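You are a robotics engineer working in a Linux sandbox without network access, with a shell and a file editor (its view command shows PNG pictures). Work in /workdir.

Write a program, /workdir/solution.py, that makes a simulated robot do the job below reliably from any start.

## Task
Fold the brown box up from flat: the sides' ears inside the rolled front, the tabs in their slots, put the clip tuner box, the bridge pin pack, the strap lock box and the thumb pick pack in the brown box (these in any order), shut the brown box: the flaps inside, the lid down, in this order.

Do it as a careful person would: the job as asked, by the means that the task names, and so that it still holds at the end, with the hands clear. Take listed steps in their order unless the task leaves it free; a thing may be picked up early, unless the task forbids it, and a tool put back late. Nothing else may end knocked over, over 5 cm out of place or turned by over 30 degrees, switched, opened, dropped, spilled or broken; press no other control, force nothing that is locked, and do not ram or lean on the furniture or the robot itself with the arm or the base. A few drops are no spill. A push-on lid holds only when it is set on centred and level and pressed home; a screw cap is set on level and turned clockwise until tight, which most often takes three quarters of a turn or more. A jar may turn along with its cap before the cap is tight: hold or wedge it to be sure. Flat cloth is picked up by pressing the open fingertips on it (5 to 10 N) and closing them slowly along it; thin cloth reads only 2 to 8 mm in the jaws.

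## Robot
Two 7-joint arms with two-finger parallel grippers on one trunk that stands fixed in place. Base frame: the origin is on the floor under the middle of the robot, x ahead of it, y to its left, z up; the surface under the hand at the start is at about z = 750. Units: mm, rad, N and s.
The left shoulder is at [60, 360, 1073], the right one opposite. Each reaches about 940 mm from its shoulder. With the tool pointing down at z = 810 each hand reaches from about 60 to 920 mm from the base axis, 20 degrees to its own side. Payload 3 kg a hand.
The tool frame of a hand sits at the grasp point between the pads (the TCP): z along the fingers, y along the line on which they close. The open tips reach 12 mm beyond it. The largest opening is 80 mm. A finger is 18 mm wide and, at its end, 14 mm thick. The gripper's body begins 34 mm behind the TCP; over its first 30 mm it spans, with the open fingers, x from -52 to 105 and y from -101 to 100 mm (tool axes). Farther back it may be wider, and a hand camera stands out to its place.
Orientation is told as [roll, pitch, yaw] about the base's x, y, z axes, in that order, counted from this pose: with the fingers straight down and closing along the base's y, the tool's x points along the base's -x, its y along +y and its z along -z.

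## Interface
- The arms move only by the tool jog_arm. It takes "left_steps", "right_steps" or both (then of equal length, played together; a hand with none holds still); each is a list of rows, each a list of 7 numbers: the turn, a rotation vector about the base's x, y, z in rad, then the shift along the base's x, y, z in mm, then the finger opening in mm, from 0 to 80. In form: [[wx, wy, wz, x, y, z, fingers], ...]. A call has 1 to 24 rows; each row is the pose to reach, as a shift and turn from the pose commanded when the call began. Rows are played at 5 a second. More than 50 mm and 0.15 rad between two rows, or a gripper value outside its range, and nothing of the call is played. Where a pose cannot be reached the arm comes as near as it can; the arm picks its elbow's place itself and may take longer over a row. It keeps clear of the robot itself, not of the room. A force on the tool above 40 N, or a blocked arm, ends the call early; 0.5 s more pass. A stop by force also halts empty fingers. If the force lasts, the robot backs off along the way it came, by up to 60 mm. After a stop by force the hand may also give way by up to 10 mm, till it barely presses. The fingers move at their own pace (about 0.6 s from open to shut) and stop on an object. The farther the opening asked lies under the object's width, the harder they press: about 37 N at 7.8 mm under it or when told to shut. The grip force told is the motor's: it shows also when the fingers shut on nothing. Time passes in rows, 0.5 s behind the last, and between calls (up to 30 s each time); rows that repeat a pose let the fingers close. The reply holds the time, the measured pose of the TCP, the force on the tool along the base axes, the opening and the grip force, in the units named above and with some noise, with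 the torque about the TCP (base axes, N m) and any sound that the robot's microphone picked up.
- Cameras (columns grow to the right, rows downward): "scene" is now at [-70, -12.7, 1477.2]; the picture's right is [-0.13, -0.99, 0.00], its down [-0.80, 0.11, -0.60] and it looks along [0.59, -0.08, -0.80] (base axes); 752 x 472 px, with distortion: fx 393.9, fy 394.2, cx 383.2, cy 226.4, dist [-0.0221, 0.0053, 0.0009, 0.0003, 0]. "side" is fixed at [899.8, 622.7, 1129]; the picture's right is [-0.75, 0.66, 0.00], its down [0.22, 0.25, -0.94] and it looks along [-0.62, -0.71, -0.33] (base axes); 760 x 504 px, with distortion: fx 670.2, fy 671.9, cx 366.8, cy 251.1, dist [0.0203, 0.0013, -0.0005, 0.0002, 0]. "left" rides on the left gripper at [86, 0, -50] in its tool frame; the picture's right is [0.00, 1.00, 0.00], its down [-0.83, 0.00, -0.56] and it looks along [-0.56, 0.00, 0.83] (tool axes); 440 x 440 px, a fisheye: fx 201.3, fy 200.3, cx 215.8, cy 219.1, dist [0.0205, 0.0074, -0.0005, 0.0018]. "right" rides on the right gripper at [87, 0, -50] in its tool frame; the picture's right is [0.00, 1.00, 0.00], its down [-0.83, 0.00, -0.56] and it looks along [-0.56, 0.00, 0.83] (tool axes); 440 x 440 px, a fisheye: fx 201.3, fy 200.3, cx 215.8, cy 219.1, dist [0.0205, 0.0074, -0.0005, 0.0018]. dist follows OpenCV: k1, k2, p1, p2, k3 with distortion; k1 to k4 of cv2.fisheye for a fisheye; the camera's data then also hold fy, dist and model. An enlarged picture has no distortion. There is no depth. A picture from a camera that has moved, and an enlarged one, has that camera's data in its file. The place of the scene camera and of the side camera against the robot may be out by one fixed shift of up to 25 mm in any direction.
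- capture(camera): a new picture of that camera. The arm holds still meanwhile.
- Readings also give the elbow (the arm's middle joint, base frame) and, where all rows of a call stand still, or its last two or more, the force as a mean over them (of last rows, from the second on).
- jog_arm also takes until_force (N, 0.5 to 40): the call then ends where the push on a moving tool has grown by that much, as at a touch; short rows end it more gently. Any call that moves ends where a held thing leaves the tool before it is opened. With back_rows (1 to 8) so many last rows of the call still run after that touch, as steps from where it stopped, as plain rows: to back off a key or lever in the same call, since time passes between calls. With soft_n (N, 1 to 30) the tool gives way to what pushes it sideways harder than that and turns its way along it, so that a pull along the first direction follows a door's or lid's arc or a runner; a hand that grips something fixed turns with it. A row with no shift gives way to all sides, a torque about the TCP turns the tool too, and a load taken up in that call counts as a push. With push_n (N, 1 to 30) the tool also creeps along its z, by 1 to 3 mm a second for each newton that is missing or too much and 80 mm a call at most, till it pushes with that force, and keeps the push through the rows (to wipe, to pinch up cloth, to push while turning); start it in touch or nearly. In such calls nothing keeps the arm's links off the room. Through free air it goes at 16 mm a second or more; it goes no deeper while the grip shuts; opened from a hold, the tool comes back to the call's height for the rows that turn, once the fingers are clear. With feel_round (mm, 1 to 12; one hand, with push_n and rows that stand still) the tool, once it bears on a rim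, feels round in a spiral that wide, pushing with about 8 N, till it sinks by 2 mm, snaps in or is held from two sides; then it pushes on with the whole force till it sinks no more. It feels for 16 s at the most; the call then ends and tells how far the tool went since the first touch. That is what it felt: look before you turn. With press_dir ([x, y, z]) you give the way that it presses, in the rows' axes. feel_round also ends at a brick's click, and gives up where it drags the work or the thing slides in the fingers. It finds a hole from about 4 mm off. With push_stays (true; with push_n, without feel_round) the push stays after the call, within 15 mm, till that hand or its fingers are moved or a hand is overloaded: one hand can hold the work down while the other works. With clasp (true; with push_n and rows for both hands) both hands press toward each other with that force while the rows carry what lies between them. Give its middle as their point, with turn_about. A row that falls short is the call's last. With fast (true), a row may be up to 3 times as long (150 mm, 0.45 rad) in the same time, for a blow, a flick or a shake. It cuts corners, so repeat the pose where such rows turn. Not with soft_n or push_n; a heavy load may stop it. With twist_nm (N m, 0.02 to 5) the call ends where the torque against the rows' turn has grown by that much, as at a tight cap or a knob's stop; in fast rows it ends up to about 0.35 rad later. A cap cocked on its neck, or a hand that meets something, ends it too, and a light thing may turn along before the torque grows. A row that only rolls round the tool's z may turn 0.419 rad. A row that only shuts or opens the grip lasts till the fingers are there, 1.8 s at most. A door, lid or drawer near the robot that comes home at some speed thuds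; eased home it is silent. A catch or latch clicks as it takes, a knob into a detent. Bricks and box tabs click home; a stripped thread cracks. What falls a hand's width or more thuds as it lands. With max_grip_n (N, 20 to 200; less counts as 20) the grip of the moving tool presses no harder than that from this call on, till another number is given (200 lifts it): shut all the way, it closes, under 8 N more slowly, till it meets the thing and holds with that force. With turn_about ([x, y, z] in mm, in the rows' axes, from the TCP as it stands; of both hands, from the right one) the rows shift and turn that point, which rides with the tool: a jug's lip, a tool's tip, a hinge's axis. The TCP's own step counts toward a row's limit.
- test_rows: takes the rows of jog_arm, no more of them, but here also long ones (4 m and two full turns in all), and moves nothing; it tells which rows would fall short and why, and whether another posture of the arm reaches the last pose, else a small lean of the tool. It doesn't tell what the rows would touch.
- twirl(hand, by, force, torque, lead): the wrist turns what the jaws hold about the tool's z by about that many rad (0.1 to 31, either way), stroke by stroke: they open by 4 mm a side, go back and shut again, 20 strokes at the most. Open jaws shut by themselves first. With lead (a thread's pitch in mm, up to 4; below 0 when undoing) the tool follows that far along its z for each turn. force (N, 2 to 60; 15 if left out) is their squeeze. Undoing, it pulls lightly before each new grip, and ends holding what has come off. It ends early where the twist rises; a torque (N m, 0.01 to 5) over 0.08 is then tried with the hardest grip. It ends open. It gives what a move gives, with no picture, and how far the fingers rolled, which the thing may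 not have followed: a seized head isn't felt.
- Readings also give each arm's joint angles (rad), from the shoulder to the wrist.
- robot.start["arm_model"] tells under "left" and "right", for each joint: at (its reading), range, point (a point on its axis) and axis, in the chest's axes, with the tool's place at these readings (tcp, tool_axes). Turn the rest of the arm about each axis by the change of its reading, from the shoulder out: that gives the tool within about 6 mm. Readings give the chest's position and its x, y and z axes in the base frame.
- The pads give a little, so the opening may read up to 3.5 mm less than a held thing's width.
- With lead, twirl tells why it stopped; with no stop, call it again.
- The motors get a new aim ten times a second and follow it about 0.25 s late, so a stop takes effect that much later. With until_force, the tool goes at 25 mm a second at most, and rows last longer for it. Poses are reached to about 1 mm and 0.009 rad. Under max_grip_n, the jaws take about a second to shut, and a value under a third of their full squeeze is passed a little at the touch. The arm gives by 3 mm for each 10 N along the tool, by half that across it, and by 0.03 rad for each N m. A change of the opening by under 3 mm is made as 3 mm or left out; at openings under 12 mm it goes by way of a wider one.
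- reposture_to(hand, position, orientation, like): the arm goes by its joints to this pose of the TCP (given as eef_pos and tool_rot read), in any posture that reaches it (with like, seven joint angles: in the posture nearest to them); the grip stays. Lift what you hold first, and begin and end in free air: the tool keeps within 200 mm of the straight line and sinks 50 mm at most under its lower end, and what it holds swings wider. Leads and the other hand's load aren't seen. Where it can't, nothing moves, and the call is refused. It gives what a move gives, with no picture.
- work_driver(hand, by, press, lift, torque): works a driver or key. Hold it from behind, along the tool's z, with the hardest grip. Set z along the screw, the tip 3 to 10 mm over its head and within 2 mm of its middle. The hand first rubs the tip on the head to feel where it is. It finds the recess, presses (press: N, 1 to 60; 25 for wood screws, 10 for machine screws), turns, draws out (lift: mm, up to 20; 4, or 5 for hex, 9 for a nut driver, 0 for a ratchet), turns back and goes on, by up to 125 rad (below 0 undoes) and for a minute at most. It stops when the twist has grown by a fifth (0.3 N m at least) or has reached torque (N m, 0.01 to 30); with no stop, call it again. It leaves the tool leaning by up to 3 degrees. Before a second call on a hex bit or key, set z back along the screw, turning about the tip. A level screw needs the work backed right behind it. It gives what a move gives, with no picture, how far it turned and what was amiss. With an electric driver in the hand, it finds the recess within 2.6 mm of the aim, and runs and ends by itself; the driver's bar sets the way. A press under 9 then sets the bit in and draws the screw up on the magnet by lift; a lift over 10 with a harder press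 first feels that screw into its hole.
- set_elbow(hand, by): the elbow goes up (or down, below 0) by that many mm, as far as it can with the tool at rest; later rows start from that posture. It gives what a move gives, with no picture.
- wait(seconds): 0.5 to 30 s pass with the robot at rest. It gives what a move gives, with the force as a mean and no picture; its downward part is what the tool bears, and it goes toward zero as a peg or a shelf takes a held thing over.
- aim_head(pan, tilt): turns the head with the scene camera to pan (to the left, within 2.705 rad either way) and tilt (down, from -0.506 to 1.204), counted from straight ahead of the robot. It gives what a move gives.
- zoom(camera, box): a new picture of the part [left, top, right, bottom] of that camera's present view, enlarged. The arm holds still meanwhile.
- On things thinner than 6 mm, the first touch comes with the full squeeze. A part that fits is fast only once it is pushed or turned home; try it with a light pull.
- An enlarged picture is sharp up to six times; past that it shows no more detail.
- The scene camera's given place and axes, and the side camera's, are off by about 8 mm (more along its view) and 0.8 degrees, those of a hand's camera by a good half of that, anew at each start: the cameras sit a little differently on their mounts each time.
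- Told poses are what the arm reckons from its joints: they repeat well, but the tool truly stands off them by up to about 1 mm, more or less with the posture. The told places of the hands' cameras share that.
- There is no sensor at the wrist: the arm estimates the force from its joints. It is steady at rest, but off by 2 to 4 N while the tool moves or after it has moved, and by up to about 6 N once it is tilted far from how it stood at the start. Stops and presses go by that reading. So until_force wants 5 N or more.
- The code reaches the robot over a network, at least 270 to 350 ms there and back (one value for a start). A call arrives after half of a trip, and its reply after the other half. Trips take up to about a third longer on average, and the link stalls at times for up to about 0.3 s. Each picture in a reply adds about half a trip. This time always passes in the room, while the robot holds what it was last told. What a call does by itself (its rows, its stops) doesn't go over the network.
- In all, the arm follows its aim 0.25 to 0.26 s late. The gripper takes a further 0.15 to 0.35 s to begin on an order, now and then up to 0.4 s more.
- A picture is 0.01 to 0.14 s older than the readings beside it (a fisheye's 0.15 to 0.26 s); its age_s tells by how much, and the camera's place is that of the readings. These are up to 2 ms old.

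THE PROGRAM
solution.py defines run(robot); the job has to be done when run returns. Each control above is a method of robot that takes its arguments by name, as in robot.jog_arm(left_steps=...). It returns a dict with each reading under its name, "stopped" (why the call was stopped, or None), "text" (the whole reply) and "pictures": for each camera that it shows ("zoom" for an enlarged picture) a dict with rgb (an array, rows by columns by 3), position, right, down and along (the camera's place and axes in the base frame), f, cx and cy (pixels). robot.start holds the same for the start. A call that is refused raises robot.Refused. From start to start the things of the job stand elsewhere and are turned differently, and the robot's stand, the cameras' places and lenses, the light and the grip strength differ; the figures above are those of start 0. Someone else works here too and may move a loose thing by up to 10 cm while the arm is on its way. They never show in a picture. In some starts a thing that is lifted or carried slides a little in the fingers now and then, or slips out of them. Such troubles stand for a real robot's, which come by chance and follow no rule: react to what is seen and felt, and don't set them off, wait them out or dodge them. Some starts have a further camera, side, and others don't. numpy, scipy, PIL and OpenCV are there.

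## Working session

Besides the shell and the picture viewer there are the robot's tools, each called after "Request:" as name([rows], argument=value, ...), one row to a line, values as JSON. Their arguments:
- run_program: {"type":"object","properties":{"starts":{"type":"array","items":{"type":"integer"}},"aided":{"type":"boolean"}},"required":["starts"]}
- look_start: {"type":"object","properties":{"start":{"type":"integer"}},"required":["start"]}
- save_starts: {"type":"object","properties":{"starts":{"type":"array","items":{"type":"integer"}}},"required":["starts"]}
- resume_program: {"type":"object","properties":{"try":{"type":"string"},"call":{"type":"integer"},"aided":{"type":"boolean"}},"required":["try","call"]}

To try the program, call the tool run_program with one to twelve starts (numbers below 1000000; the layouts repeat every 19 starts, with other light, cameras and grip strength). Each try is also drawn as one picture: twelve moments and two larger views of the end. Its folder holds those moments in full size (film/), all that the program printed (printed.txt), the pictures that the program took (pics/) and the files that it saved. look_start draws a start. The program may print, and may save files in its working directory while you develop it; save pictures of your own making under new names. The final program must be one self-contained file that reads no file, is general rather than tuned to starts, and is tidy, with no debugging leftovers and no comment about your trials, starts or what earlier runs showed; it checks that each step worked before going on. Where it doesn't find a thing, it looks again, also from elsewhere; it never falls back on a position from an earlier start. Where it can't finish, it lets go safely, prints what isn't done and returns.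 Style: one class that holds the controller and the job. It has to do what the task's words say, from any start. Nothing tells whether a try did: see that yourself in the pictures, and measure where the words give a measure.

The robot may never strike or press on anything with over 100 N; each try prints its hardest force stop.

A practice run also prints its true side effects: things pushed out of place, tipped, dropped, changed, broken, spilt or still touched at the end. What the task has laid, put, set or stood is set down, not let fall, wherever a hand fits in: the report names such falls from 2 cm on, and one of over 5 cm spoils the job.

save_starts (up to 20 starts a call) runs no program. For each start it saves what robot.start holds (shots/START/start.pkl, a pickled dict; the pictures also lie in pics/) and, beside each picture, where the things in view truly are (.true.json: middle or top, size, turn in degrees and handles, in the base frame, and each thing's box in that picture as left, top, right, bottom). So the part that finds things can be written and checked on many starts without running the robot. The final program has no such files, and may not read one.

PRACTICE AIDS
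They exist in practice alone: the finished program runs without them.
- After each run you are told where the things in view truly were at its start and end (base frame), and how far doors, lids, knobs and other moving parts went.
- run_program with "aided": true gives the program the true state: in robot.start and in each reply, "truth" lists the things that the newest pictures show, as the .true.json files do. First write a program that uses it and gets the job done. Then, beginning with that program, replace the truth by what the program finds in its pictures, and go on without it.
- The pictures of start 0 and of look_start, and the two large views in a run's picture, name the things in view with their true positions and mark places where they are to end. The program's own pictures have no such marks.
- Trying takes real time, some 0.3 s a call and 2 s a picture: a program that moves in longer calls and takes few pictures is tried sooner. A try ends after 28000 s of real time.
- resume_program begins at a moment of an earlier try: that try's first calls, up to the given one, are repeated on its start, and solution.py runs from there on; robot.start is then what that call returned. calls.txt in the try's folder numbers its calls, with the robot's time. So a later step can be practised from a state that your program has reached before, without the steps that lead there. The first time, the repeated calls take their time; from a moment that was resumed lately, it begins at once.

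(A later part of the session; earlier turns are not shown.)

```bash
cd /workdir/fin; cat job.py
```

```text
# ---------------------------------------------------------------- the robot and its job

class BoxPacker:
    """Moves both arms, keeps track of the box and the goods, and does the job step by step."""

    def __init__(self, robot):
        self.robot, self.reading = robot, robot.start
        self.aims = {hand: (*self.measured(hand), self.width(hand)) for hand in HANDS}
        self.errors = {hand: np.zeros(6) for hand in HANDS}
        self.box = self.edge = self.work = self.overlying = None
        self.card, self.goods, self.views, self.bumps = {}, {}, [], []
        self.posture, self.clicks = dict(POSTURE), 0

    # ------------------------------------------------------------ moving

    def measured(self, hand):
        turn = Rotation.from_euler('xyz', self.reading[hand + '_tool_rot']).as_matrix()
        return vec(*self.reading[hand + '_eef_pos']), turn @ DOWN

    def width(self, hand):
        return self.reading[hand + '_width']

    def height(self, hand):
        """Of the fingertips over the bench, with the fingers pointing down."""
        return self.reading[hand + '_eef_pos'][2] - BENCH_Z - 12

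    def sync(self, hands):
        for hand in hands:
            self.aims[hand] = *self.measured(hand), self.aims[hand][2]

    def play(self, rows, **options):
        """Plays a list of poses of the base frame for each hand, up to a touch if one is asked for."""
        count = max(map(len, rows.values()))
        while count:
            steps = {}
            for hand, poses in rows.items():
                poses = rows[hand] = poses + poses[-1:] * (count - len(poses))
                place, axes, _ = self.aims[hand]
                steps[hand + '_steps'] = [vec(*rotvec(a @ axes.T), *(p - place), w).tolist() for p, a, w in poses[:24]]
            self.reading = self.robot.jog_arm(**steps, **options)
            self.clicks += (self.reading.get('heard') or '').count('click')
            stop, short = self.reading['stopped'] or '', 'out of reach' in self.reading['text']
            played = min(count, int(stop.split('row ')[1].split()[0]) if 'row ' in stop else 24)
            self.aims.update({hand: poses[played - 1] for hand, poses in rows.items()})
            if stop or short:
                miss = max(np.linalg.norm(self.aims[hand][0] - self.measured(hand)[0]) for hand in rows)
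                self.sync(rows)
                if 'until_force' in options and not short and 'left the tool' not in stop:
                    return
                if stop and 'left the tool' not in stop or short and miss > 12:
                    raise RuntimeError(stop or 'out of reach')
                played -= bool(stop)
            rows = {hand: poses[played:] or poses[-1:] for hand, poses in rows.items()}
            count -= played

    def rows(self, hand, poses, step, turn):
        """Even rows from a hand's aim through poses of the base frame."""
        rows = [self.aims[hand]]
        for place, axes, opening in poses:
            start, first, _ = rows[-1]
            twist = rotvec(axes @ first.T)
            count = int(np.ceil(max(np.linalg.norm(place - start) / step, np.linalg.norm(twist) / turn, 1e-9)))
            rows += [(start + (place - start) * k, rot(twist * k) @ first, opening)
                     for k in np.arange(1, count + 1) / count]
        return rows[1:]

    def move(self, paths, step=40, frame=None, **options):
        """Moves the hands through poses of the box frame, by at most step mm a row."""
        self.play({hand: self.rows(hand, [in_base(frame or self.box, pose) for pose in poses], step, .14)
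                   for hand, poses in paths.items()}, **options)

    def travel(self, paths, frame=None):
        """Moves the hands quickly through free air, turning each wrist the way that it can go."""
        rows = {hand: [] for hand in paths}
        for hand, poses in paths.items():
            start, (yaw, lean) = self.aims[hand][0], yaw_and_lean(hand, self.aims[hand][1])
            for pose in poses:
                place, axes, opening = in_base(frame or self.box, pose)
                last_yaw, last_lean = yaw_and_lean(hand, axes)
                turn = np.radians(abs(last_yaw - yaw)) + np.linalg.norm(last_lean - lean)
                count = int(np.ceil(max(np.linalg.norm(place - start) / 80, turn / .38, 1e-9)))
                rows[hand] += [(start + (place - start) * k,
                                rot(lean + (last_lean - lean) * k) @ tool(yaw + (last_yaw - yaw) * k), opening)
                               for k in np.arange(1, count + 1) / count]
                if len(poses) > 1:
                    rows[hand].append(rows[hand][-1])
                start, yaw, lean = place, last_yaw, last_lean
        self.play(rows, fast=True)
        self.sync(paths)
        self.ease_elbows()

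    def ease_elbows(self):
        """Lifts the right elbow if it has sunk behind the trunk, and swings the left one out if that arm is cramped."""
        x, _, z = self.reading['right_elbow']
        if x < -120 and z < 1080:
            self.reading = self.robot.set_elbow(hand=RIGHT, by=1190 - z)
        joints = self.reading['left_joint angles']
        if abs(joints[1]) < .35 and joints[3] > 2.75:
            self.reading = self.robot.set_elbow(hand=LEFT, by=-55)

    def aim(self, hand):
        return in_frame(self.box, self.aims[hand])

    def abreast(self):
        """The far and the near hand when both work side by side, so that the arms do not cross."""
        return HANDS if self.edge['yaw'] > -25 else HANDS[::-1]

    def enter(self, poses):
        """Takes both hands from home to poses over the box, the left one last."""
        self.travel({hand: [waypoint(hand, self.box, poses[hand])] + [poses[hand]] * (hand == RIGHT) for hand in HANDS})
        self.travel({LEFT: [poses[LEFT]]})

    def go_home(self):
        """Takes both hands up and to their ends of the box, the left one first, and resets the elbows."""
        frame = {**self.box, 'yaw': self.edge['yaw']}
        poses = {hand: in_frame(frame, self.aims[hand]) for hand in HANDS}
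        above = {hand: shifted(pose, z=max(0, 100 - pose[0][2])) for hand, pose in poses.items()}
        above[LEFT] = roomy(LEFT, frame, above[LEFT])
        away = [hand for hand in HANDS if np.linalg.norm(poses[hand][0] - home(hand, frame)[0]) > 25]
        with suppress(RuntimeError):
            if away:
                ways = {hand: [waypoint(hand, frame, above[hand])] for hand in away}
                self.travel({hand: [above[hand]] + ways[hand] * (hand == LEFT) for hand in away}, frame)
                self.travel({hand: ways[hand] * (hand == RIGHT) + [home(hand, frame)] for hand in away}, frame)
        for hand in HANDS:
            place, axes, _ = in_base(frame, home(hand, frame))
            drift = np.abs(vec(*self.reading[hand + '_joint angles']) - self.posture[hand])
            if self.height(hand) < 60:
                raise RuntimeError(f'the {hand} hand does not come free')
            if drift[1] > .15 or drift[2] > .7 or np.linalg.norm(self.aims[hand][0] - place) > 30:
                self.reading = self.robot.reposture_to(
                    hand=hand, position=place.tolist(), like=self.posture[hand],
                    orientation=Rotation.from_matrix(axes @ DOWN).as_euler('xyz').tolist())
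                self.sync([hand])

    def swing_elbow(self, out):
        self.posture[RIGHT] = ELBOW_OUT if out else POSTURE[RIGHT]
        self.go_home()

    def let_go(self):
        """Sets down what is held, opens the fingers and draws both hands back along them."""
        with suppress(self.robot.Refused):
            self.ease_elbows()
        self.sync(HANDS)
        for hand in [hand for hand in HANDS if 1.5 < self.width(hand) < 14 or self.reading[hand + '_grasp_force'] > 5
                     and self.width(hand) > 1.5]:
            with suppress(RuntimeError):
                if self.width(hand) > 20:
                    self.move({hand: [shifted(self.aim(hand), z=min(0, 6 - self.height(hand)))]}, 5, until_force=6)
            with suppress(RuntimeError):
                self.move({hand: [opened(self.aim(hand), min(80, max(24, self.width(hand) + 12)))] * 3})
        for hand in HANDS[::-1]:
            with suppress(RuntimeError):
                free = shifted(self.aim(hand), -20 * (self.height(hand) < -2))
                self.move({hand: [free, shifted(free, *(-45 * free[1][:, 2]))]}, 15)
        if 'lid' in self.box:
            with suppress(RuntimeError):
                self.move({LEFT: [shifted(self.aim(LEFT), z=max(0, 250 - self.height(LEFT)))]})

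    # ------------------------------------------------------------ looking

    def view(self, hand):
        picture = self.robot.capture(camera=hand)['pictures'][hand]
        return corrected(make_view(hand, picture, self.card.get(hand)), self.errors[hand])

    def survey(self):
        """Finds the blank, the bench's edge and the goods, and calibrates the hand cameras."""
        for head in (None, (0, .9), (.45, .85), (-.45, .85)):
            if head:
                self.robot.aim_head(pan=head[0], tilt=head[1])
            scene = make_view('scene', self.robot.capture(camera='scene')['pictures']['scene'])
            box = search_box([scene], {'x': 500, 'y': -50, 'yaw': 0}, 350, 66)
            frame = frame_at(box, 0, 70, -np.clip(box['yaw'], -30, 30))
            self.travel({hand: [roomy(hand, frame, (vec(20, y, 290), tool(), 80))]
                         for hand, y in ((LEFT, 210), (RIGHT, -210))}, frame)
            views = [self.view(hand) for hand in HANDS]
            self.box, _, agreement = fit_box(views, search_box(views, box, 120, 30), ['x', 'y', 'yaw'], HANDS)
            rise, self.edge = find_edge(views, self.box)
            if agreement < .6 or rise < 30:
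                continue
            self.go_home()
            views += [self.view(hand) for hand in HANDS]
            self.box, errors, agreement = fit_box(views, self.box, ['x', 'y', 'yaw'], HANDS, (20, 12, 8, 5, 3, 3))
            if agreement > .75:
                break
        else:
            raise RuntimeError('the flat box was not found')
        self.errors, self.card = errors, {view['camera']: view['colour'] for view in views}
        self.views = [corrected(view, errors[view['camera']]) for view in views]
        self.edge = find_edge(self.views[:2], self.box)[1]
        self.overlying = lying_on(self.views[::2], self.box)
        self.work = work_place(frame_at(self.box, 0, min([0, *room_behind(self.box, self.overlying)])), self.edge)
        for name in GOODS:
            self.spot(name, self.views)

    def look(self, expected):
        """Measures the box's place and the angles of the panels that a step should have folded."""
        self.views = [self.view(hand) for hand in HANDS]
        if self.clicks:
            self.box.update(ROLLED)
            expected = {name: angle for name, angle in expected.items() if name not in ROLLED}
        for reach in (0, 130, 300):
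            box = {**self.box, **expected}
            if reach:
                box = search_box(self.views, box, reach, 30)
            box = fit_box(self.views, box, ['x', 'y', 'yaw'], reaches=(20, 12, 8, 5))[0]
            box = likeliest(self.views, box, [{name: k * angle for name, angle in expected.items()} for k in arc(1, 0, .1)])
            for name, angle in expected.items():
                angles = sorted(arc(angle, min(0, self.box.get(name, 0)), 6), key=lambda a: abs(a - box[name]))
                box = likeliest(self.views, box, [{name: a} for a in angles])
            box, _, agreement = fit_box(self.views, box, ['x', 'y', 'yaw', *expected], reaches=(8, 5, 3, 3))
            if agreement > .6:
                self.goods.update({name: frame_at(box, *place_in(self.box, self.goods[name]))
                                   for name in GOODS if self.packed(name)})
                self.box = box
                return
        raise RuntimeError('the box was not found')

    def spot(self, name, views, around=None, reach=300):
        """Notes where one of the goods lies, if a view shows it near a point or below its camera."""
        found = [find_good(view, name, view['position'] if around is None else around, reach) for view in views]
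        score, good = max(found, key=lambda pair: pair[0])
        if score > .6:
            self.goods[name] = good
        return score > .6

    def find(self, name):
        """Looks for one of the goods from one place after another."""
        self.go_home()
        if self.spot(name, [self.view(hand) for hand in HANDS]):
            return
        for hand, y in ((RIGHT, -40), (LEFT, 240), (RIGHT, -330), (LEFT, 520)):
            self.travel({hand: [roomy(hand, self.box, (vec(70, y, 230), tool(), 80))]})
            found = self.spot(name, [self.view(hand)])
            self.go_home()
            if found:
                return
        raise RuntimeError(f'the {name} was not found')

    # ------------------------------------------------------------ doing and checking

    def achieve(self, what, done, step, expected=None, attempts=3):
        """Repeats a step until the cameras show that it is done."""
        for _ in range(attempts):
            if done():
                return
            try:
                step()
                self.go_home()
                self.look(expected or {})
            except (RuntimeError, self.robot.Refused) as trouble:
                print(f'Trouble while trying to {what}: {trouble}')
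                self.let_go()
                self.go_home()
                self.look(expected or {})
        if not done():
            raise RuntimeError(f'could not {what}')

    def crease(self, step, expected, share=.6, must_finish=False):
        """Repeats a step until its panels stay folded by a share of the expected angles."""
        def cleared_step():
            nonlocal must_finish
            if not self.clicks:
                self.clear_way()
            step()
            must_finish = False

        def folded():
            return not must_finish and all(self.box.get(name, 0) > share * angle for name, angle in expected.items())

        self.achieve('fold the ' + ' and '.join(expected), folded, cleared_step, expected)

    def run(self):
        jobs = [('folding the box up', self.fold_up), ('packing the goods', self.pack), ('shutting the box', self.shut)]
        try:
            while jobs:
                jobs[0][1]()
                jobs.pop(0)
        except (RuntimeError, self.robot.Refused) as trouble:
            print(f'Not done: {", ".join(name for name, _ in jobs)} ({trouble}).')
            if self.box:
                with suppress(RuntimeError, self.robot.Refused):
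                    self.let_go()
                    self.go_home()

    def fold_up(self):
        """Creases each panel far enough to stay, rolls the front over the ears and latches it."""
        self.survey()
        self.achieve("bring the blank to the bench's edge", self.overhangs, self.push_to_edge, attempts=6)
< truncated lines 292-564 >
...FT, side, 44, {RIGHT: [shifted(outer(first, -14), z=30)]})
            self.move({RIGHT: [outer(first, bite) for bite in (-14, -3, 1)] + [outer(angle) for angle in arc(first + 5, 92, 9)]
                       + [upper(angle) for angle in [*arc(110, 200)] + [200] * 6]}, 28)
            self.move({RIGHT: [upper(angle, 0) for angle in (170, 140, 115)] + [outer(85, 0), outer(70, 0), outer(60, -10),
                                                                                 shifted(outer(60, -10), y=-25, z=20)]})
            self.travel({RIGHT: [astride(-195, 95, 20)]})
        else:
            self.grip(LEFT, side, 44, {RIGHT: [astride(-195, 95, 20)]})
        self.move({RIGHT: [astride(*pose) for pose in ((-195, 50, 25), (-150, 55, 25), (-115, 48, 25), (-102, 41, 25),
                                                       (-94, 35, 23), (-93.5, 31, 14), (-93.5, 28, 7))]}, 22)
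        free = opened(side, 30)
        self.move({LEFT: [free, free, shifted(free, z=45), shifted(free, y=90, z=80)]})
        self.latch()

    def latch(self):
        """Squeezes the rolled front flat, then presses on it in a loose hold until the tabs click, and once more."""
        def fingers(z, opening):
            return vec(0, -71.5, z + 12), tool(), opening

        def press(depth, opening):
            with suppress(RuntimeError):
                self.move({RIGHT: [fingers(12, 15)] * 2 + [fingers(z, opening) for z in (12, 12, depth, depth, depth, 7)]}, 3)

        self.move({RIGHT: [fingers(29, 44), fingers(29, 27), fingers(29, 27), fingers(12, 27)]}, 8)
        for _ in range(5):
            self.move({RIGHT: [fingers(12, 0)] * 3})
            if self.width(RIGHT) < 10.5:
                break
            self.move({RIGHT: [fingers(12, min(80, self.width(RIGHT) + 6))] * 2})
        for depth, opening in ((2, 9.3), (1, 9.3), (0, 8.6), (0, 9.9), (0, 8)):
            if self.clicks < 2:
                press(depth, opening)
        press(0, 15)
        self.release(RIGHT, 80)
        self.box.update(frame_at(self.box, 0, 16.8))

    def fold_flap(self):
        """Pitches the box until the left hand can take the flat flap, then overfolds the flap."""
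        def pitched(pose, angle):
            return shifted(hinged(pose, -93, angle, 0), z=.6 * angle)

        ready, shares = pitched(flap_grip(50, 42), 30), np.arange(1, 9) / 8
        self.square_up(np.clip(440 - self.work['x'], 0, 40))
        self.travel({LEFT: [(vec(0, 330, 330), tool(0, 30, BACK), 50), ready]})
        self.move({RIGHT: [pitched(FRONT_GRIP, angle) for angle in arc(7, 30, 7)]}, 15)
        self.move({LEFT: [pitched(flap_grip(50), 30)]}, 25)
        self.move({LEFT: [pitched(flap_grip(), 30)] * 2})
        self.move({RIGHT: [pitched(FRONT_GRIP, 30 - 30 * k) for k in shares],
                   LEFT: [pitched(on_flap(flap_grip(), 70 * k, 8 * k), 30 - 30 * k) for k in shares]}, 48)
        free = opened(FRONT_GRIP, 30)
        self.move({RIGHT: [free, free, shifted(free, z=70), shifted(free, y=-80, z=100)]})
        self.move({LEFT: [on_flap(flap_grip(), angle, 8) for angle in [*arc(70, 120, 7)] + [120] * 10 + [*arc(120, 62, 7)]]
                   + [on_flap(flap_grip(20, back), 62, 8) for back in (0, 0, 60)]})

    # ------------------------------------------------------------ the goods

    def packed(self, name):
        if name not in self.goods:
            return False
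        x, y, _ = to_frame(self.box, good_corners(name, self.goods[name])).T
        return abs(x).max() < 63 and -78 < y.min() and y.max() < 85

    def hand_for(self, good):
        return RIGHT if place_in(self.box, good)[1] < 80 else LEFT

    def obstacles(self, name):
        """Points of the raised panels and of the goods other than one."""
        borders = box_borders(self.box)[0]
        return np.vstack([borders[borders[:, 2] > BENCH_Z + 8],
                          *[good_outline(other, good) for other, good in self.goods.items() if other != name]])

    def awkwardness(self, name, grip):
        """0 for a grip that suits the packing, 1 for one that only serves to shift the thing, more without finger room."""
        return (2 * meets(self.obstacles(name), grip, 24, grip['across'] + 50)
                + bool(grip['lean'] or grip['across'] != GOODS[name][2]))

    def grip_for(self, name, lean=0):
        """The best grip on one of the goods, leaning at least as asked."""
        good = self.goods[name]
        hand = self.hand_for(good)
        lean = max(lean, needed_lean(hand, good), key=abs)
        yaw = outward_yaw(hand, good) if lean else 45 if hand == RIGHT else -45
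        return min(grips_on(name, good, yaw, lean), key=partial(self.awkwardness, name))

    def pick(self, name, grip):
        """Looks at one of the goods from close by and takes it up; gives the hand and the grip as it was taken."""
        hand = self.hand_for(self.goods.pop(name))
        aside = in_base(self.box, roomy(RIGHT, self.box, shifted(home(RIGHT, self.box), y=-90)))
        self.travel({RIGHT: [in_frame(grip, aside)], hand: [over_good(grip, 61, 80)]}, grip)
        if not self.spot(name, [self.view(hand)], (grip['x'], grip['y']), 130):
            raise RuntimeError(f'the {name} does not lie where it was seen')
        seen = grips_on(name, self.goods[name], grip['yaw'], grip['lean'])[0]
        if np.hypot(*place_in(grip, seen)[:2]) > 25 or seen['across'] != grip['across']:
            raise RuntimeError(f'the {name} has moved')
        self.move({hand: [over_good(seen, 26, seen['across'] + 14)] * 2}, frame=seen)
        if not self.lower(hand, seen, 0, seen['across'] + 14, 4):
            raise RuntimeError('a finger came down on something')
        del self.goods[name]
        self.move({hand: [over_good(seen, 0, 0)] * 3}, frame=seen)
        if abs(self.width(hand) - seen['across'] + 1) > 5:
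            raise RuntimeError(f'the {name} is not between the fingers')
        self.move({hand: [over_good(seen, CARRY_Z[hand], 0)]}, frame=seen)
        return hand, seen

    def lower(self, hand, grip, z, opening, slack):
        """Goes down over a grip frame until a touch; tells whether the hand came within slack of height z."""
        for _ in range(2):
            self.move({hand: [over_good(grip, z, opening)]}, 5, grip, until_force=8)
            above = self.height(hand) + 12 - over_good(grip, z, 0)[0][2]
            if above < min(slack, 9):
                break
        return above < slack

    def carry(self, name, grip, target, floor=0):
        """Sets one of the goods down at a frame, or back where it was if something is in the way."""
        hand, origin = self.pick(name, grip)
        for grip, z in (({**origin, **target}, floor), (origin, 0)):
            self.travel({hand: [over_good(grip, CARRY_Z[hand], 0)]}, grip)
            down = self.width(hand) > 20 and self.lower(hand, grip, z - 3, 0, 25 if z else 12)
            if self.width(hand) < 20:
                raise RuntimeError(f'the {name} slipped out')
            if down:
                break
            self.move({hand: [over_good(grip, CARRY_Z[hand], 0)]}, frame=grip)
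        else:
            raise RuntimeError(f'the {name} cannot be set down')
        self.release(hand, grip['across'] + 6)
        self.goods[name] = frame_at(grip, 0, 0, 90 * (grip['across'] > grip['along']))
        return hand

    def put_in(self, name):
        """Sets one of the goods into its place in the box, by way of a better spot if it lies awkwardly."""
        if name not in self.goods:
            self.find(name)
        grip = self.grip_for(name)
        if self.awkwardness(name, grip) % 2:
            self.set_aside(name, np.vstack([box_borders({**self.box, **frame})[0] for frame in with_room(self.box)]), 54)
            return
        hand = self.carry(name, grip, frame_at(self.box, *GOODS[name][3]), 2 * HALF)
        self.travel({hand: [(vec(60, 0, 150), tool(), 80)]})
        view = self.view(hand)
        for inside in [other for other in GOODS if self.packed(other)]:
            del self.goods[inside]
            self.spot(inside, [view], (self.box['x'], self.box['y']), 80)

    def blocking(self):
        """The goods that lie where the blank or the fingers have to go, those with finger room first."""
        for name in GOODS:
            self.spot(name, self.views)
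        way = self.way()
        return sorted((name for name, good in self.goods.items() if meets(way, good, *vec(*GOODS[name][0][:2]) + 10)),
                      key=lambda name: self.awkwardness(name, self.grip_for(name)))

    def clear_way(self):
        self.achieve('clear the way', lambda: not self.blocking(), lambda: self.set_aside(self.blocking()[0], self.way(), 16),
                     attempts=8)

    def set_aside(self, name, way, margin):
        """Carries one of the goods to a bare patch off a way, near by and within easy reach if it can."""
        good, obstacles = self.goods[name], self.obstacles(name)
        hand = self.hand_for(good)
        grips = {lean: self.grip_for(name, lean) for lean in range(-24, 29, 4)}
        spots = [frame_at(self.edge, x, y) for x in range(40, 400, 10) for y in range(-600, 750, 10)]
        spots = [spot for spot in spots if self.hand_for(spot) == hand and 240 < reach_to(hand, spot) < 835]
        for spot in sorted(spots, key=lambda spot: np.hypot(*place_in(good, spot)[:2]) + 15 * max(
                0, 330 - reach_to(hand, spot), reach_to(hand, spot) - 745) + 200 * (place_in(self.edge, spot)[0] > 275)):
            grip = grips[needed_lean(hand, spot)]
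            along, across = grip['along'], grip['across']
            for spot['yaw'] in [outward_yaw(hand, spot)] if grip['lean'] else spot['yaw'] + vec(0, 90 if hand == RIGHT else -90):
                if meets(obstacles, spot, along + margin, across + 54) or meets(way, spot, along + 22, across + 22):
                    continue
                patch = grid(spot, arc(-along / 2 - 4, along / 2 + 4, 4), arc(-across / 2 - 28, across / 2 + 28, 4))
                needed = (np.abs(to_frame(spot, patch)[..., 1]) < across / 2 + 5) | (to_frame(self.edge, patch)[..., 0] > 290)
                hidden = np.all(np.abs(to_frame(grip, patch)[..., :2]) < (along / 2 + 12, across / 2 + 12), -1)
                if np.all(hidden | ~needed) or self.free(patch[needed & ~hidden], 'cloth') > .96:
                    self.carry(name, grip, spot)
                    return
        raise RuntimeError('there is no free room on the bench')

    def free(self, points, *also):
        """The share of points of the bench at which the better view shows nothing but wood, board or the like."""
        return max(sum(sample(view[ground], project(view, points)) for ground in ('wood', 'card', *also)).clip(0, 1).mean()
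                   for view in self.views)

    # ------------------------------------------------------------ the lid

    def lid_angle(self):
        return self.box.get('back', 0) + self.box.get('lid', 0)

    def raise_lid(self):
        """Pushes the back ears in, then swings the lid up by its flap, kept taut so that the back wall rises with it."""
        def held(lid, opening=0, back=0):
            return on_flap(flap_grip(opening, back + 4), 72 - .34 * lid, lid, min(3, lid / 15))

        self.grip(RIGHT, shifted(SIDE_GRIP, y=55), 30, {LEFT: [tips(0, 118, BACK, 10, 30, 70)]})
        self.move({LEFT: [tips(0, y, BACK, 10, 30, z) for y, z in ((118, 25), (91, 25), (91, 25), (108, 70))]}, 15)
        self.travel({LEFT: [held(0, 30, 50)]})
        self.move({LEFT: [held(0, 30)], RIGHT: [shifted(SIDE_GRIP, y=55, z=-2)]}, 20)
        self.move({LEFT: [held(0)] * 2})
        self.move({LEFT: [held(lid) for lid in [*arc(6, 92, 9)] + [92] * 8 + [*arc(83, 38, 9)]]
                   + [held(38, 24, back) for back in (0, 0, 60)]})
        self.release(RIGHT, 30)

    def close_lid(self):
        """Swings the lid over with the left hand and presses it down while the right tucks the flap in."""
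        top = self.swing_lid() if self.box['lid'] < 22 else self.swing_creased_lid()
        self.move({LEFT: [top(148, 30), top(162, 25)]}, 10)
        for z in (60, 63):
            with suppress(RuntimeError):
                self.move({RIGHT: [fingertip(FRONT, y, z + up, 20) for y, up in ((-120, 3), (-90, 1), (-79, 0))]}, 12)
                break
        self.move({LEFT: [top(166, 24), top(171, 24)]}, 5)
        self.move({RIGHT: [fingertip(FRONT, -100, 64, 20), fingertip(FRONT, -140, 110, 20)]}, 25)
        self.push_lid_home(top)

    def swing_lid(self):
        """Swings the lid past upright by its far end and catches it by its back; gives the left hand's poses on it."""
        def behind(angle, bite=2):
            return against(on_lid(angle, 0), BACK, angle, FLAP_Y - LID_Y, 25, 0, np.interp(angle, (60, 110), (18, 35)), bite)

        first, free = min(self.lid_angle() - 4, 110), opened(SIDE_GRIP, 30)
        self.grip(RIGHT, SIDE_GRIP, 30, {LEFT: [shifted(behind(first, -25), z=70)]})
        self.move({LEFT: [behind(first, -25)] + [behind(angle) for angle in arc(first, 120, 9)]})
        self.travel({LEFT: [opened(on_top(118, 30, 125), 0)]})
        self.move({LEFT: [on_top(118, 30, 125)] * 2})
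        self.move({LEFT: [on_top(120, 33, 100), on_top(124, 33, 78), on_top(130, 33)]}, 20)
        self.move({RIGHT: [free, free, shifted(free, y=-22, z=38), shifted(free, y=-60, z=48),
                           fingertip(FRONT, -170, 72, 17)]}, 35)
        self.move({LEFT: [on_top(139, 32)]}, 10)
        return on_top

    def swing_creased_lid(self):
        """Pushes the back wall upright by itself, so that the wings of a lid that has been shut before clear the ears."""
        top = partial(on_top, astride=False)
        self.square_up(np.clip(440 - self.work['x'], 0, 40))
        self.release(RIGHT, 30)
        self.travel({LEFT: [fingertip(BACK, 290, 56, 43)], RIGHT: [fingertip(FRONT, -120, 80, 30)]})
        self.move({LEFT: [fingertip(BACK, 150, 50, 43)], RIGHT: [fingertip(FRONT, y, 30, 30) for y in (-110, -93)]}, 25)
        self.move({LEFT: [fingertip(BACK, y, z, 43) for y, z in ((110, 50), (95, 54), (86, 61), (70, 73))] + [top(144, 32)]}, 8)
        self.move({RIGHT: [fingertip(FRONT, -130, 35, 30), fingertip(FRONT, -170, 72, 17)]}, 35)
        return top

    def push_lid_home(self, top):
        self.move({LEFT: [top(175, 14), top(180, 6), top(181.5, 4), top(181.5, 4)]}, 4)
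        self.move({LEFT: [shifted(top(180, 4), z=z) for z in (5, 80)]}, 25)

    def press_lid(self):
        self.travel({LEFT: [shifted(on_top(170, 14), z=70)]})
        self.push_lid_home(on_top)

    def lid_is_down(self):
        """Looks across the box, where a lid that gapes stands out against the bench."""
        self.travel({LEFT: [(vec(-110, 40, 170), tool(), 80)]})
        self.look(SHUT)
        self.go_home()
        return self.lid_angle() > 175


def run(robot):
    BoxPacker(robot).run()
```

```bash
cd /workdir; cp -r fin fin_095; cd fin; sed -n 288,430p job.py
```

```text
    def fold_up(self):
        """Creases each panel far enough to stay, rolls the front over the ears and latches it."""
        self.survey()
        self.achieve("bring the blank to the bench's edge", self.overhangs, self.push_to_edge, attempts=6)
        self.crease(self.hook_near_side, {'near side': 44})
        self.achieve('push the blank back', lambda: place_in(self.box, self.work)[0] < 10, self.push_back)
        self.work = frame_at(self.work, 0, place_in(self.work, self.box)[1])
        self.crease(partial(self.tilt, 1, SIDE_X, 30, 80, 14, 50, 60), {'far side': 16}, .45)
        self.crease(partial(self.fold, 1, 'side', 55, 0, 95), {'far side': 50})
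        self.crease(partial(self.tilt, 1, WING_X, 240, 60, 5, 60, 72), {'far wing': 18}, .45)
        self.crease(partial(self.tilt, -1, WING_X, 225, 60, 5, 58, 62), {'near wing': 18}, .45)
        self.crease(partial(self.fold_pair, 'wing', 240, 20, 169), {'near wing': 91, 'far wing': 91}, .92)
        self.swing_elbow(out=self.abreast() != HANDS)
        self.crease(partial(self.fold_pair, 'side', 15, 40, 158), {'near side': 82, 'far side': 82}, .8)
        self.swing_elbow(out=False)
        self.crease(partial(self.fold_ears, -1), {'near front ear': 84, 'far front ear': 84}, .4, True)
        self.crease(self.tilt_over_front, {'front': 18}, .45)
        self.achieve('roll the front in', lambda: self.clicks, self.roll_front, SPRUNG, 4)
        self.crease(partial(self.fold_ears, 1), {'near back ear': 85, 'far back ear': 85}, .4, True)
        self.crease(self.fold_flap, {'flap': 62})

    def pack(self):
        for _ in range(8):
            for name in GOODS:
                if name not in self.goods:
                    self.find(name)
            loose = [name for name in GOODS if not self.packed(name)]
            if not loose:
                return
            name = min(loose, key=lambda name: self.awkwardness(name, self.grip_for(name)))
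            self.achieve(f'pack the {name}', partial(self.packed, name), partial(self.put_in, name), attempts=5)
        raise RuntimeError('the goods do not stay in the box')

    def shut(self):
        self.swing_elbow(out=True)
        self.achieve('raise the lid', lambda: self.lid_angle() > 12, self.raise_lid, {'back': 32, 'lid': 6})
        self.achieve('swing the lid over', lambda: self.lid_angle() > 150, self.close_lid, SHUT)
        self.achieve('press the lid down', self.lid_is_down, self.press_lid)

    # ------------------------------------------------------------ placing the blank

    def overhangs(self):
        (x, _, yaw), (least, most) = place_in(self.edge, self.box), hooking_range(self.edge)
        return least < x < most and abs(yaw) < 2.5 and not self.shift(9)

    def shift(self, slack=0):
        """How far the blank is to be pushed lengthwise now.

        It is drawn out from under things first; else it goes toward its place, but not by a trifle, off the bench
        or deeper into it.
        """
        shift = place_in(slide_plan(self.box, self.edge)[0][-1], self.work)[1]
        before, after = (place_in(self.edge, frame_at(self.box, 0, y))[0] for y in (0, shift))
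        trifle = -np.interp(self.work['x'], (380, 440), (12, 33)) - slack < shift < 33 + slack
        shift *= not trifle and 60 < after < before + abs(shift) / 7
        room = min(room_behind(self.box, self.overlying), default=1e3)
        return min(shift, room - 25) if -120 < room < 0 else shift * (shift < room)

    def contacts(self):
        """The contacts for the slide to the edge that have free room, lie within easy reach and far apart."""
        def cost(hand, contact):
            reaches = [reach_to(hand, frame, *contact) for frame in frames]
            spots = [frame_at(frame, *beside_blank(hand, contact, 8, 0)[0][:2]) for frame in frames]
            patches = [grid(spot, np.arange(-20, 21, 2), np.arange(-16, 17, 2))
                       for spot in spots if place_in(self.edge, spot)[0] > 30]
            bare, flat = (min([self.free(patch, *also) for patch in patches], default=1) for also in ([], ['cloth']))
            return (3 * max(0, 340 - min(reaches)) + max(0, max(reaches) - 740)
                    + np.interp(abs(contact[1]), (0, 70, 340), (160, 27, 0)) + 1000 * max(0, .97 - bare)
                    + 5000 * max(0, .97 - flat) + 2000 * sum(meets([bump], spots[0], 30, 30) for bump in self.bumps))

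        frames, choices = slide_plan(self.box, self.edge)
        return min(choices, key=lambda choice: sum(cost(*item) for item in choice.items()))

    def way(self):
        """Points of the bench that the blank or the fingers have yet to pass over."""
        frames, fingers = [self.box], []
        if self.box.get('near side', 0) < 25:
            shift = self.shift()
            frames = [frame_at(self.box, 0, y) for y in arc(0, shift, 30)]
            frames += slide_plan(frames[-1], self.edge)[0]
            if shift:
                fingers = [fingertips(self.box, behind_blank(shift, 8, 0))]
            else:
                fingers = [fingertips(frame, beside_blank(*item, 8, 0)) for item in self.contacts().items() for frame in frames]
        back = 0 if 'far side' in self.box else place_in(frames[-1], self.work)[0]
        return np.vstack([swept(frames + with_room(frames[-1]) + with_room(frame_at(frames[-1], back, 0))), *fingers])

    def skim(self, fingers):
        """Lowers fingertips beside the blank; gives the heights to ask for that keep them just clear of the bench."""
        self.travel({hand: [finger(50)] for hand, finger in fingers.items()})
        for _ in range(2):
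            self.move({hand: [finger(6)] for hand, finger in fingers.items()}, 5, until_force=8)
            blocked = [hand for hand in fingers if hand in (self.reading['stopped'] or '')]
            if not blocked:
                self.move({hand: [finger(z) for z in (3, 1.5, 1.5, 1.5)] for hand, finger in fingers.items()})
                blocked = [hand for hand in fingers if self.height(hand) > 3.5]
                break
        if blocked:
            self.bumps += [self.aims[hand][0] for hand in blocked]
            raise RuntimeError('a finger came down on something')
        return {hand: 2.3 - self.height(hand) for hand in fingers}

    def push_to_edge(self):
        self.clear_way()
        if self.shift():
            self.push_along(self.shift())
        else:
            self.push_sideways()

    def push_sideways(self):
        """Slides and turns the blank with two fingertips far apart on its outline."""
        def finger(hand, gap, z):
            return beside_blank(hand, contacts[hand], gap, z)

        frames, contacts = slide_plan(self.box, self.edge)[0], self.contacts()
        z = self.skim({hand: partial(finger, hand, 8) for hand in HANDS})
        self.move({hand: [finger(hand, 8, z[hand])] for hand in HANDS})
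        paths = {hand: [in_base(frame, finger(hand, 0, z[hand])) for frame in frames] for hand in HANDS}
        count = 1 + int(max(np.linalg.norm(path[1][0] - path[2][0]) for path in paths.values()) / 10)
        self.play({hand: self.rows(hand, path[:1], 6, 1) + [
            (a[0] + (b[0] - a[0]) * k, b[1], 0) for a, b in zip(path, path[1:]) for k in np.arange(1, count + 1) / count]
            for hand, path in paths.items()})
        self.box.update(frames[-1])
        self.move({hand: [finger(hand, 6, z[hand] + 3), finger(hand, 6, 40)] for hand in HANDS}, 30)

    def push_along(self, shift):
        """Slides the blank lengthwise with two fingertips on its end."""
        hand, fingers = RIGHT if shift > 0 else LEFT, partial(behind_blank, shift)
        z = self.skim({hand: partial(fingers, 8)})[hand]
        self.move({hand: [fingers(8, z), fingers(-abs(shift), z), fingers(6 - abs(shift), z + 3)]}, 10)
        self.box.update(frame_at(self.box, 0, shift))

    def push_back(self):
        """Pushes the blank away from the edge by its raised near side."""
        self.clear_way()
        side = partial(against, (-SIDE_X, 70, HALF), NEAR, self.box['near side'], SIDE_D, 5, 80, 14)
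        shift, hand = place_in(self.box, self.work)[0], max(HANDS, key=lambda hand: reach_to(hand, self.box, -120, 70))
        self.travel({hand: [waypoint(hand, self.box, side(-12)), shifted(side(-12), z=50)]})
        self.move({hand: [side(-12)]}, 25)
        self.move({hand: [side(0), shifted(side(0), shift), shifted(side(0), shift - 26)]}, 12)
        self.box.update(frame_at(self.box, shift, 0))

    # ------------------------------------------------------------ folding
```

```bash
cd /workdir/fin; sed -n 430,570p job.py
```

```text
    # ------------------------------------------------------------ folding

    def hook_near_side(self):
        """Folds the overhanging near side up from below while the left hand pins the floor."""
        def hook(angle, bite=3.5):
            return against((-SIDE_X, y, HALF), NEAR, angle, SIDE_D, 25, 0, bite=bite, floor=-50)

        y = np.clip(-40 - self.box['y'], -40, 60)
        pin = partial(tips, 10, min(y + 30, 50), FAR, 16, 80)
        self.enter({LEFT: pin(45), RIGHT: shifted(hook(0, -11), z=60)})
        self.move({LEFT: pressing(pin), RIGHT: [shifted(hook(0, -11), z=z) for z in (30, 12, 8)] + [hook(0, -5)]}, 25)
        self.move({RIGHT: [hook(0, -2), hook(0, 1)] + [hook(angle) for angle in (4, *arc(13, 88), 88)]}, 28)
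        self.move({RIGHT: [hook(angle, 0) for angle in (75, 60, 45)] + [hook(38, -14)]})

    def tilt(self, g, hinge_x, pin_y, opening, lean, top, y):
        """Starts a crease: pins a far (g = 1) or near panel and tilts the blank up by its other side."""
        def hook(angle, bite=2, give=10):
            c, s = cos_sin(angle)
            hinge = g * (hinge_x - (SIDE_X + hinge_x) * c), y, HALF + (SIDE_X + hinge_x) * s
            return against(hinge, out, side + angle + give, SIDE_D, 25 + .35 * angle, 0, 40, bite, 5, g < 0)

        out, side = (NEAR, self.box['near side']) if g > 0 else (FAR, self.box['far side'])
        pin = partial(tips, g * (hinge_x + 13), pin_y, 180 - out, lean, opening)
        other, hand = self.abreast() if hinge_x == SIDE_X else HANDS
        while y > -30 and reach_to(hand, self.box, -g * 216, y) > 780:
            y -= 5
        self.enter({other: pin(70), hand: shifted(hook(0, -28, 0), z=60)})
        self.move({other: pressing(pin), hand: [shifted(hook(0, -26, 0), z=10), hook(0, -10, 0)]}, 25)
        self.move({hand: [hook(0, 0, 6), hook(0, 3, 22), hook(3, 3, 18)]
                   + [hook(angle) for angle in (*arc(8, top, 8), top)]}, 30)
        self.move({hand: [hook(angle, 0, 3) for angle in arc(top - 10, 15, 10)] + [hook(10, -15, 0), hook(0, -26, 0)]}, 45)
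        self.move({other: [pin(17)]}, 6)

    def fold(self, g, kind, y, opening, top, from_home=True):
        """Folds the far (g = 1) or near side or wing to an angle while the other hand pins the blank."""
        def hook(angle, bite=3.5):
            lean = np.interp(angle, (20, 70, 125), (7, 14, 20) if g > 0 else (18, 18, 21))
            return against((g * hinge_x, y + stagger, HALF), out, angle, depth, lean, opening,
                           np.interp(angle, (100, 150), (12, 7)), bite)

        hand, other = self.abreast()[::g]
        out, name = (FAR, 'far ' + kind) if g > 0 else (NEAR, 'near ' + kind)
        hinge_x, depth, spread, clear = (SIDE_X, SIDE_D, 80, 70) if kind == 'side' else (WING_X, WING_D, 60, 62)
        stagger, hold = (23 if hand == LEFT else -23, 6) if top > 120 else (0, 1)
        pin_x = -12 * g if g > 0 or self.box['far ' + kind] > 65 else 22 if kind == 'side' else 26
        pin = partial(tips, pin_x, y - stagger, 180 - out, 17 + g, spread)
        first, rest, gap = self.box[name], .52 * top - 4, 7.5 if g > 0 else 11
        hover = {hand: shifted(hook(first, -gap), z=clear - 7), other: pin(clear)}
        if from_home:
            self.enter(hover)
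        else:
            self.travel({key: [pose] for key, pose in hover.items()})
        self.move({other: pressing(pin), hand: [shifted(hook(first, -gap), z=10), hook(first, 1.5 - gap)]}, 25)
        self.move({hand: [hook(first, -3), hook(first, 1)] + [hook(angle) for angle in arc(first + 6, top)]
                   + [hook(top)] * hold}, 28)
        self.move({hand: [hook(angle, 0) for angle in arc(top - 14, rest, 17)] + [hook(rest - 4, -12)]})
        free = hook(rest - 4, -14)
        self.move({hand: [shifted(free, z=max(10, clear + 14 - free[0][2]))], other: [pin(clear)]})
        if kind == 'side' and top > 120:
            self.box.update({ear: -28 for ear, panel in PANELS.items() if panel[0] == name})

    def fold_pair(self, kind, y, opening, top):
        """Overfolds both sides or both wings, so that they spring back to upright."""
        todo = [g for g, name in ((-1, 'near '), (1, 'far ')) if self.box[name + kind] < top / 2]
        for g in todo:
            self.fold(g, kind, y, opening, top, g == todo[0])

    def fold_ears(self, f):
        """Overfolds the front (f = -1) or back ears inward while the other hand holds the box."""
        def finger(g, angle, up=0, gap=0):
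            c, s = cos_sin(angle)
            x, y = (vec(g * SIDE_X, f * EAR_Y) + 42 * vec(-g * s, f * c)
                    + (HALF + gap + 15.3 * abs(c) + 8.5 * abs(s)) * vec(g * c, f * s))
            return tips(x, y, out, lean, 0, z + up)

        hand, out, lean, z, top = (RIGHT, FRONT, 14, 18, 160) if f < 0 else (LEFT, BACK, 22, 23, 178)
        pin = partial(tips, 0, 120, FAR, 0, 80)
        if f < 0:
            self.travel({RIGHT: [finger(1, -45, 70, 8)], LEFT: [pin(120), pin(62)]})
            self.move({LEFT: pressing(pin), RIGHT: [finger(1, -45, 20, 8), finger(1, -45, 0, 8)]}, 25)
        else:
            self.square_up(0)
            self.travel({LEFT: [finger(1, -45, 45, 8)]})
        for g in (1, -1):
            self.move({hand: [finger(g, -45, 45, 8)] * (g < 0) + [finger(g, -45, 0, 8)]
                       + [finger(g, angle) for angle in [*arc(-45, top, 20)] + [top] * 5 + [*arc(top - 25, 90, 25)]]
                       + [finger(g, 80, 10, 3), finger(g, 80, 45, 3)]}, 32)
        if f > 0:
            self.release(RIGHT, 30)

    def grip(self, hand, pose, opening, others):
        """Takes hold of a wall from above, while the other hand travels."""
        self.travel({hand: [opened(shifted(pose, z=50), opening)], **others})
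        self.move({hand: [opened(pose, opening)]}, 25)
        self.move({hand: [pose] * 2})
        if not 1.2 < self.width(hand) < 14:
            raise RuntimeError('the wall is not between the fingers')

    def square_up(self, deeper):
        """Takes the box by its rolled front and slides it to its place, or that much deeper into the bench."""
        self.grip(RIGHT, FRONT_GRIP, 34, {})
        self.box.update(frame_at(self.work, deeper, 0))
        self.move({RIGHT: [FRONT_GRIP]}, 15)

    def release(self, hand, opening):
        free = opened(self.aim(hand), opening)
        self.move({hand: [free, free, shifted(free, z=50)]})

    def tilt_over_front(self):
        """Starts the front's crease: pins the front and tilts the blank up by a wing."""
        def lifted(angle):
            return hinged(hinged(wing, BACK_Y, min(1, angle / 20)), FRONT_Y, angle)

        wing, pin = (vec(WING_X, 270, 27), facing(BACK, 24), 0), partial(tips, 0, -122, FRONT, 20, 40)
        self.grip(LEFT, wing, 30, {RIGHT: [pin(60)]})
        self.move({RIGHT: pressing(pin)}, 25)
        self.move({LEFT: [lifted(angle) for angle in [3, *arc(8, 49, 6)] + [49] * 12 + [*arc(43, 17, 6)]]}, 48)
        self.move({RIGHT: [pin(z) for z in (3, 30, 70)], LEFT: [lifted(angle) for angle in (17, 17, 12, 7, 2, 0)]})
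        self.release(LEFT, 30)

    def roll_front(self):
        """Folds the front up over the ears, rolls it inward and presses its tabs into their slots."""
        def outer(angle, bite=4):
            return against((0, FRONT_Y, HALF), FRONT, angle, 105.3, np.interp(angle, (50, 90), (25, 20)), 0, bite=bite)

        def upper(angle, bite=3):
            return against((0, -88.5, 51.3), FRONT, angle, 52, np.interp(angle, (110, 170), (20, 10)), 0,
                           np.interp(angle, (140, 190), (13, 8)), bite)

        def astride(y, z, lean):
            return at((0, y, z), tool(0, lean, FRONT), (0, -22, 12), 44)

        side, first = (vec(69.5, 45, 37), facing(BACK, 20), 0), self.box['front']
        if self.box.get('top', 0) < 25:
            self.grip(LEFT, side, 44, {RIGHT: [shifted(outer(first, -14), z=30)]})
            self.move({RIGHT: [outer(first, bite) for bite in (-14, -3, 1)] + [outer(angle) for angle in arc(first + 5, 92, 9)]
                       + [upper(angle) for angle in [*arc(110, 200)] + [200] * 6]}, 28)
            self.move({RIGHT: [upper(angle, 0) for angle in (170, 140, 115)] + [outer(85, 0), outer(70, 0), outer(60, -10),
                                                                                 shifted(outer(60, -10), y=-25, z=20)]})
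            self.travel({RIGHT: [astride(-195, 95, 20)]})
        else:
```

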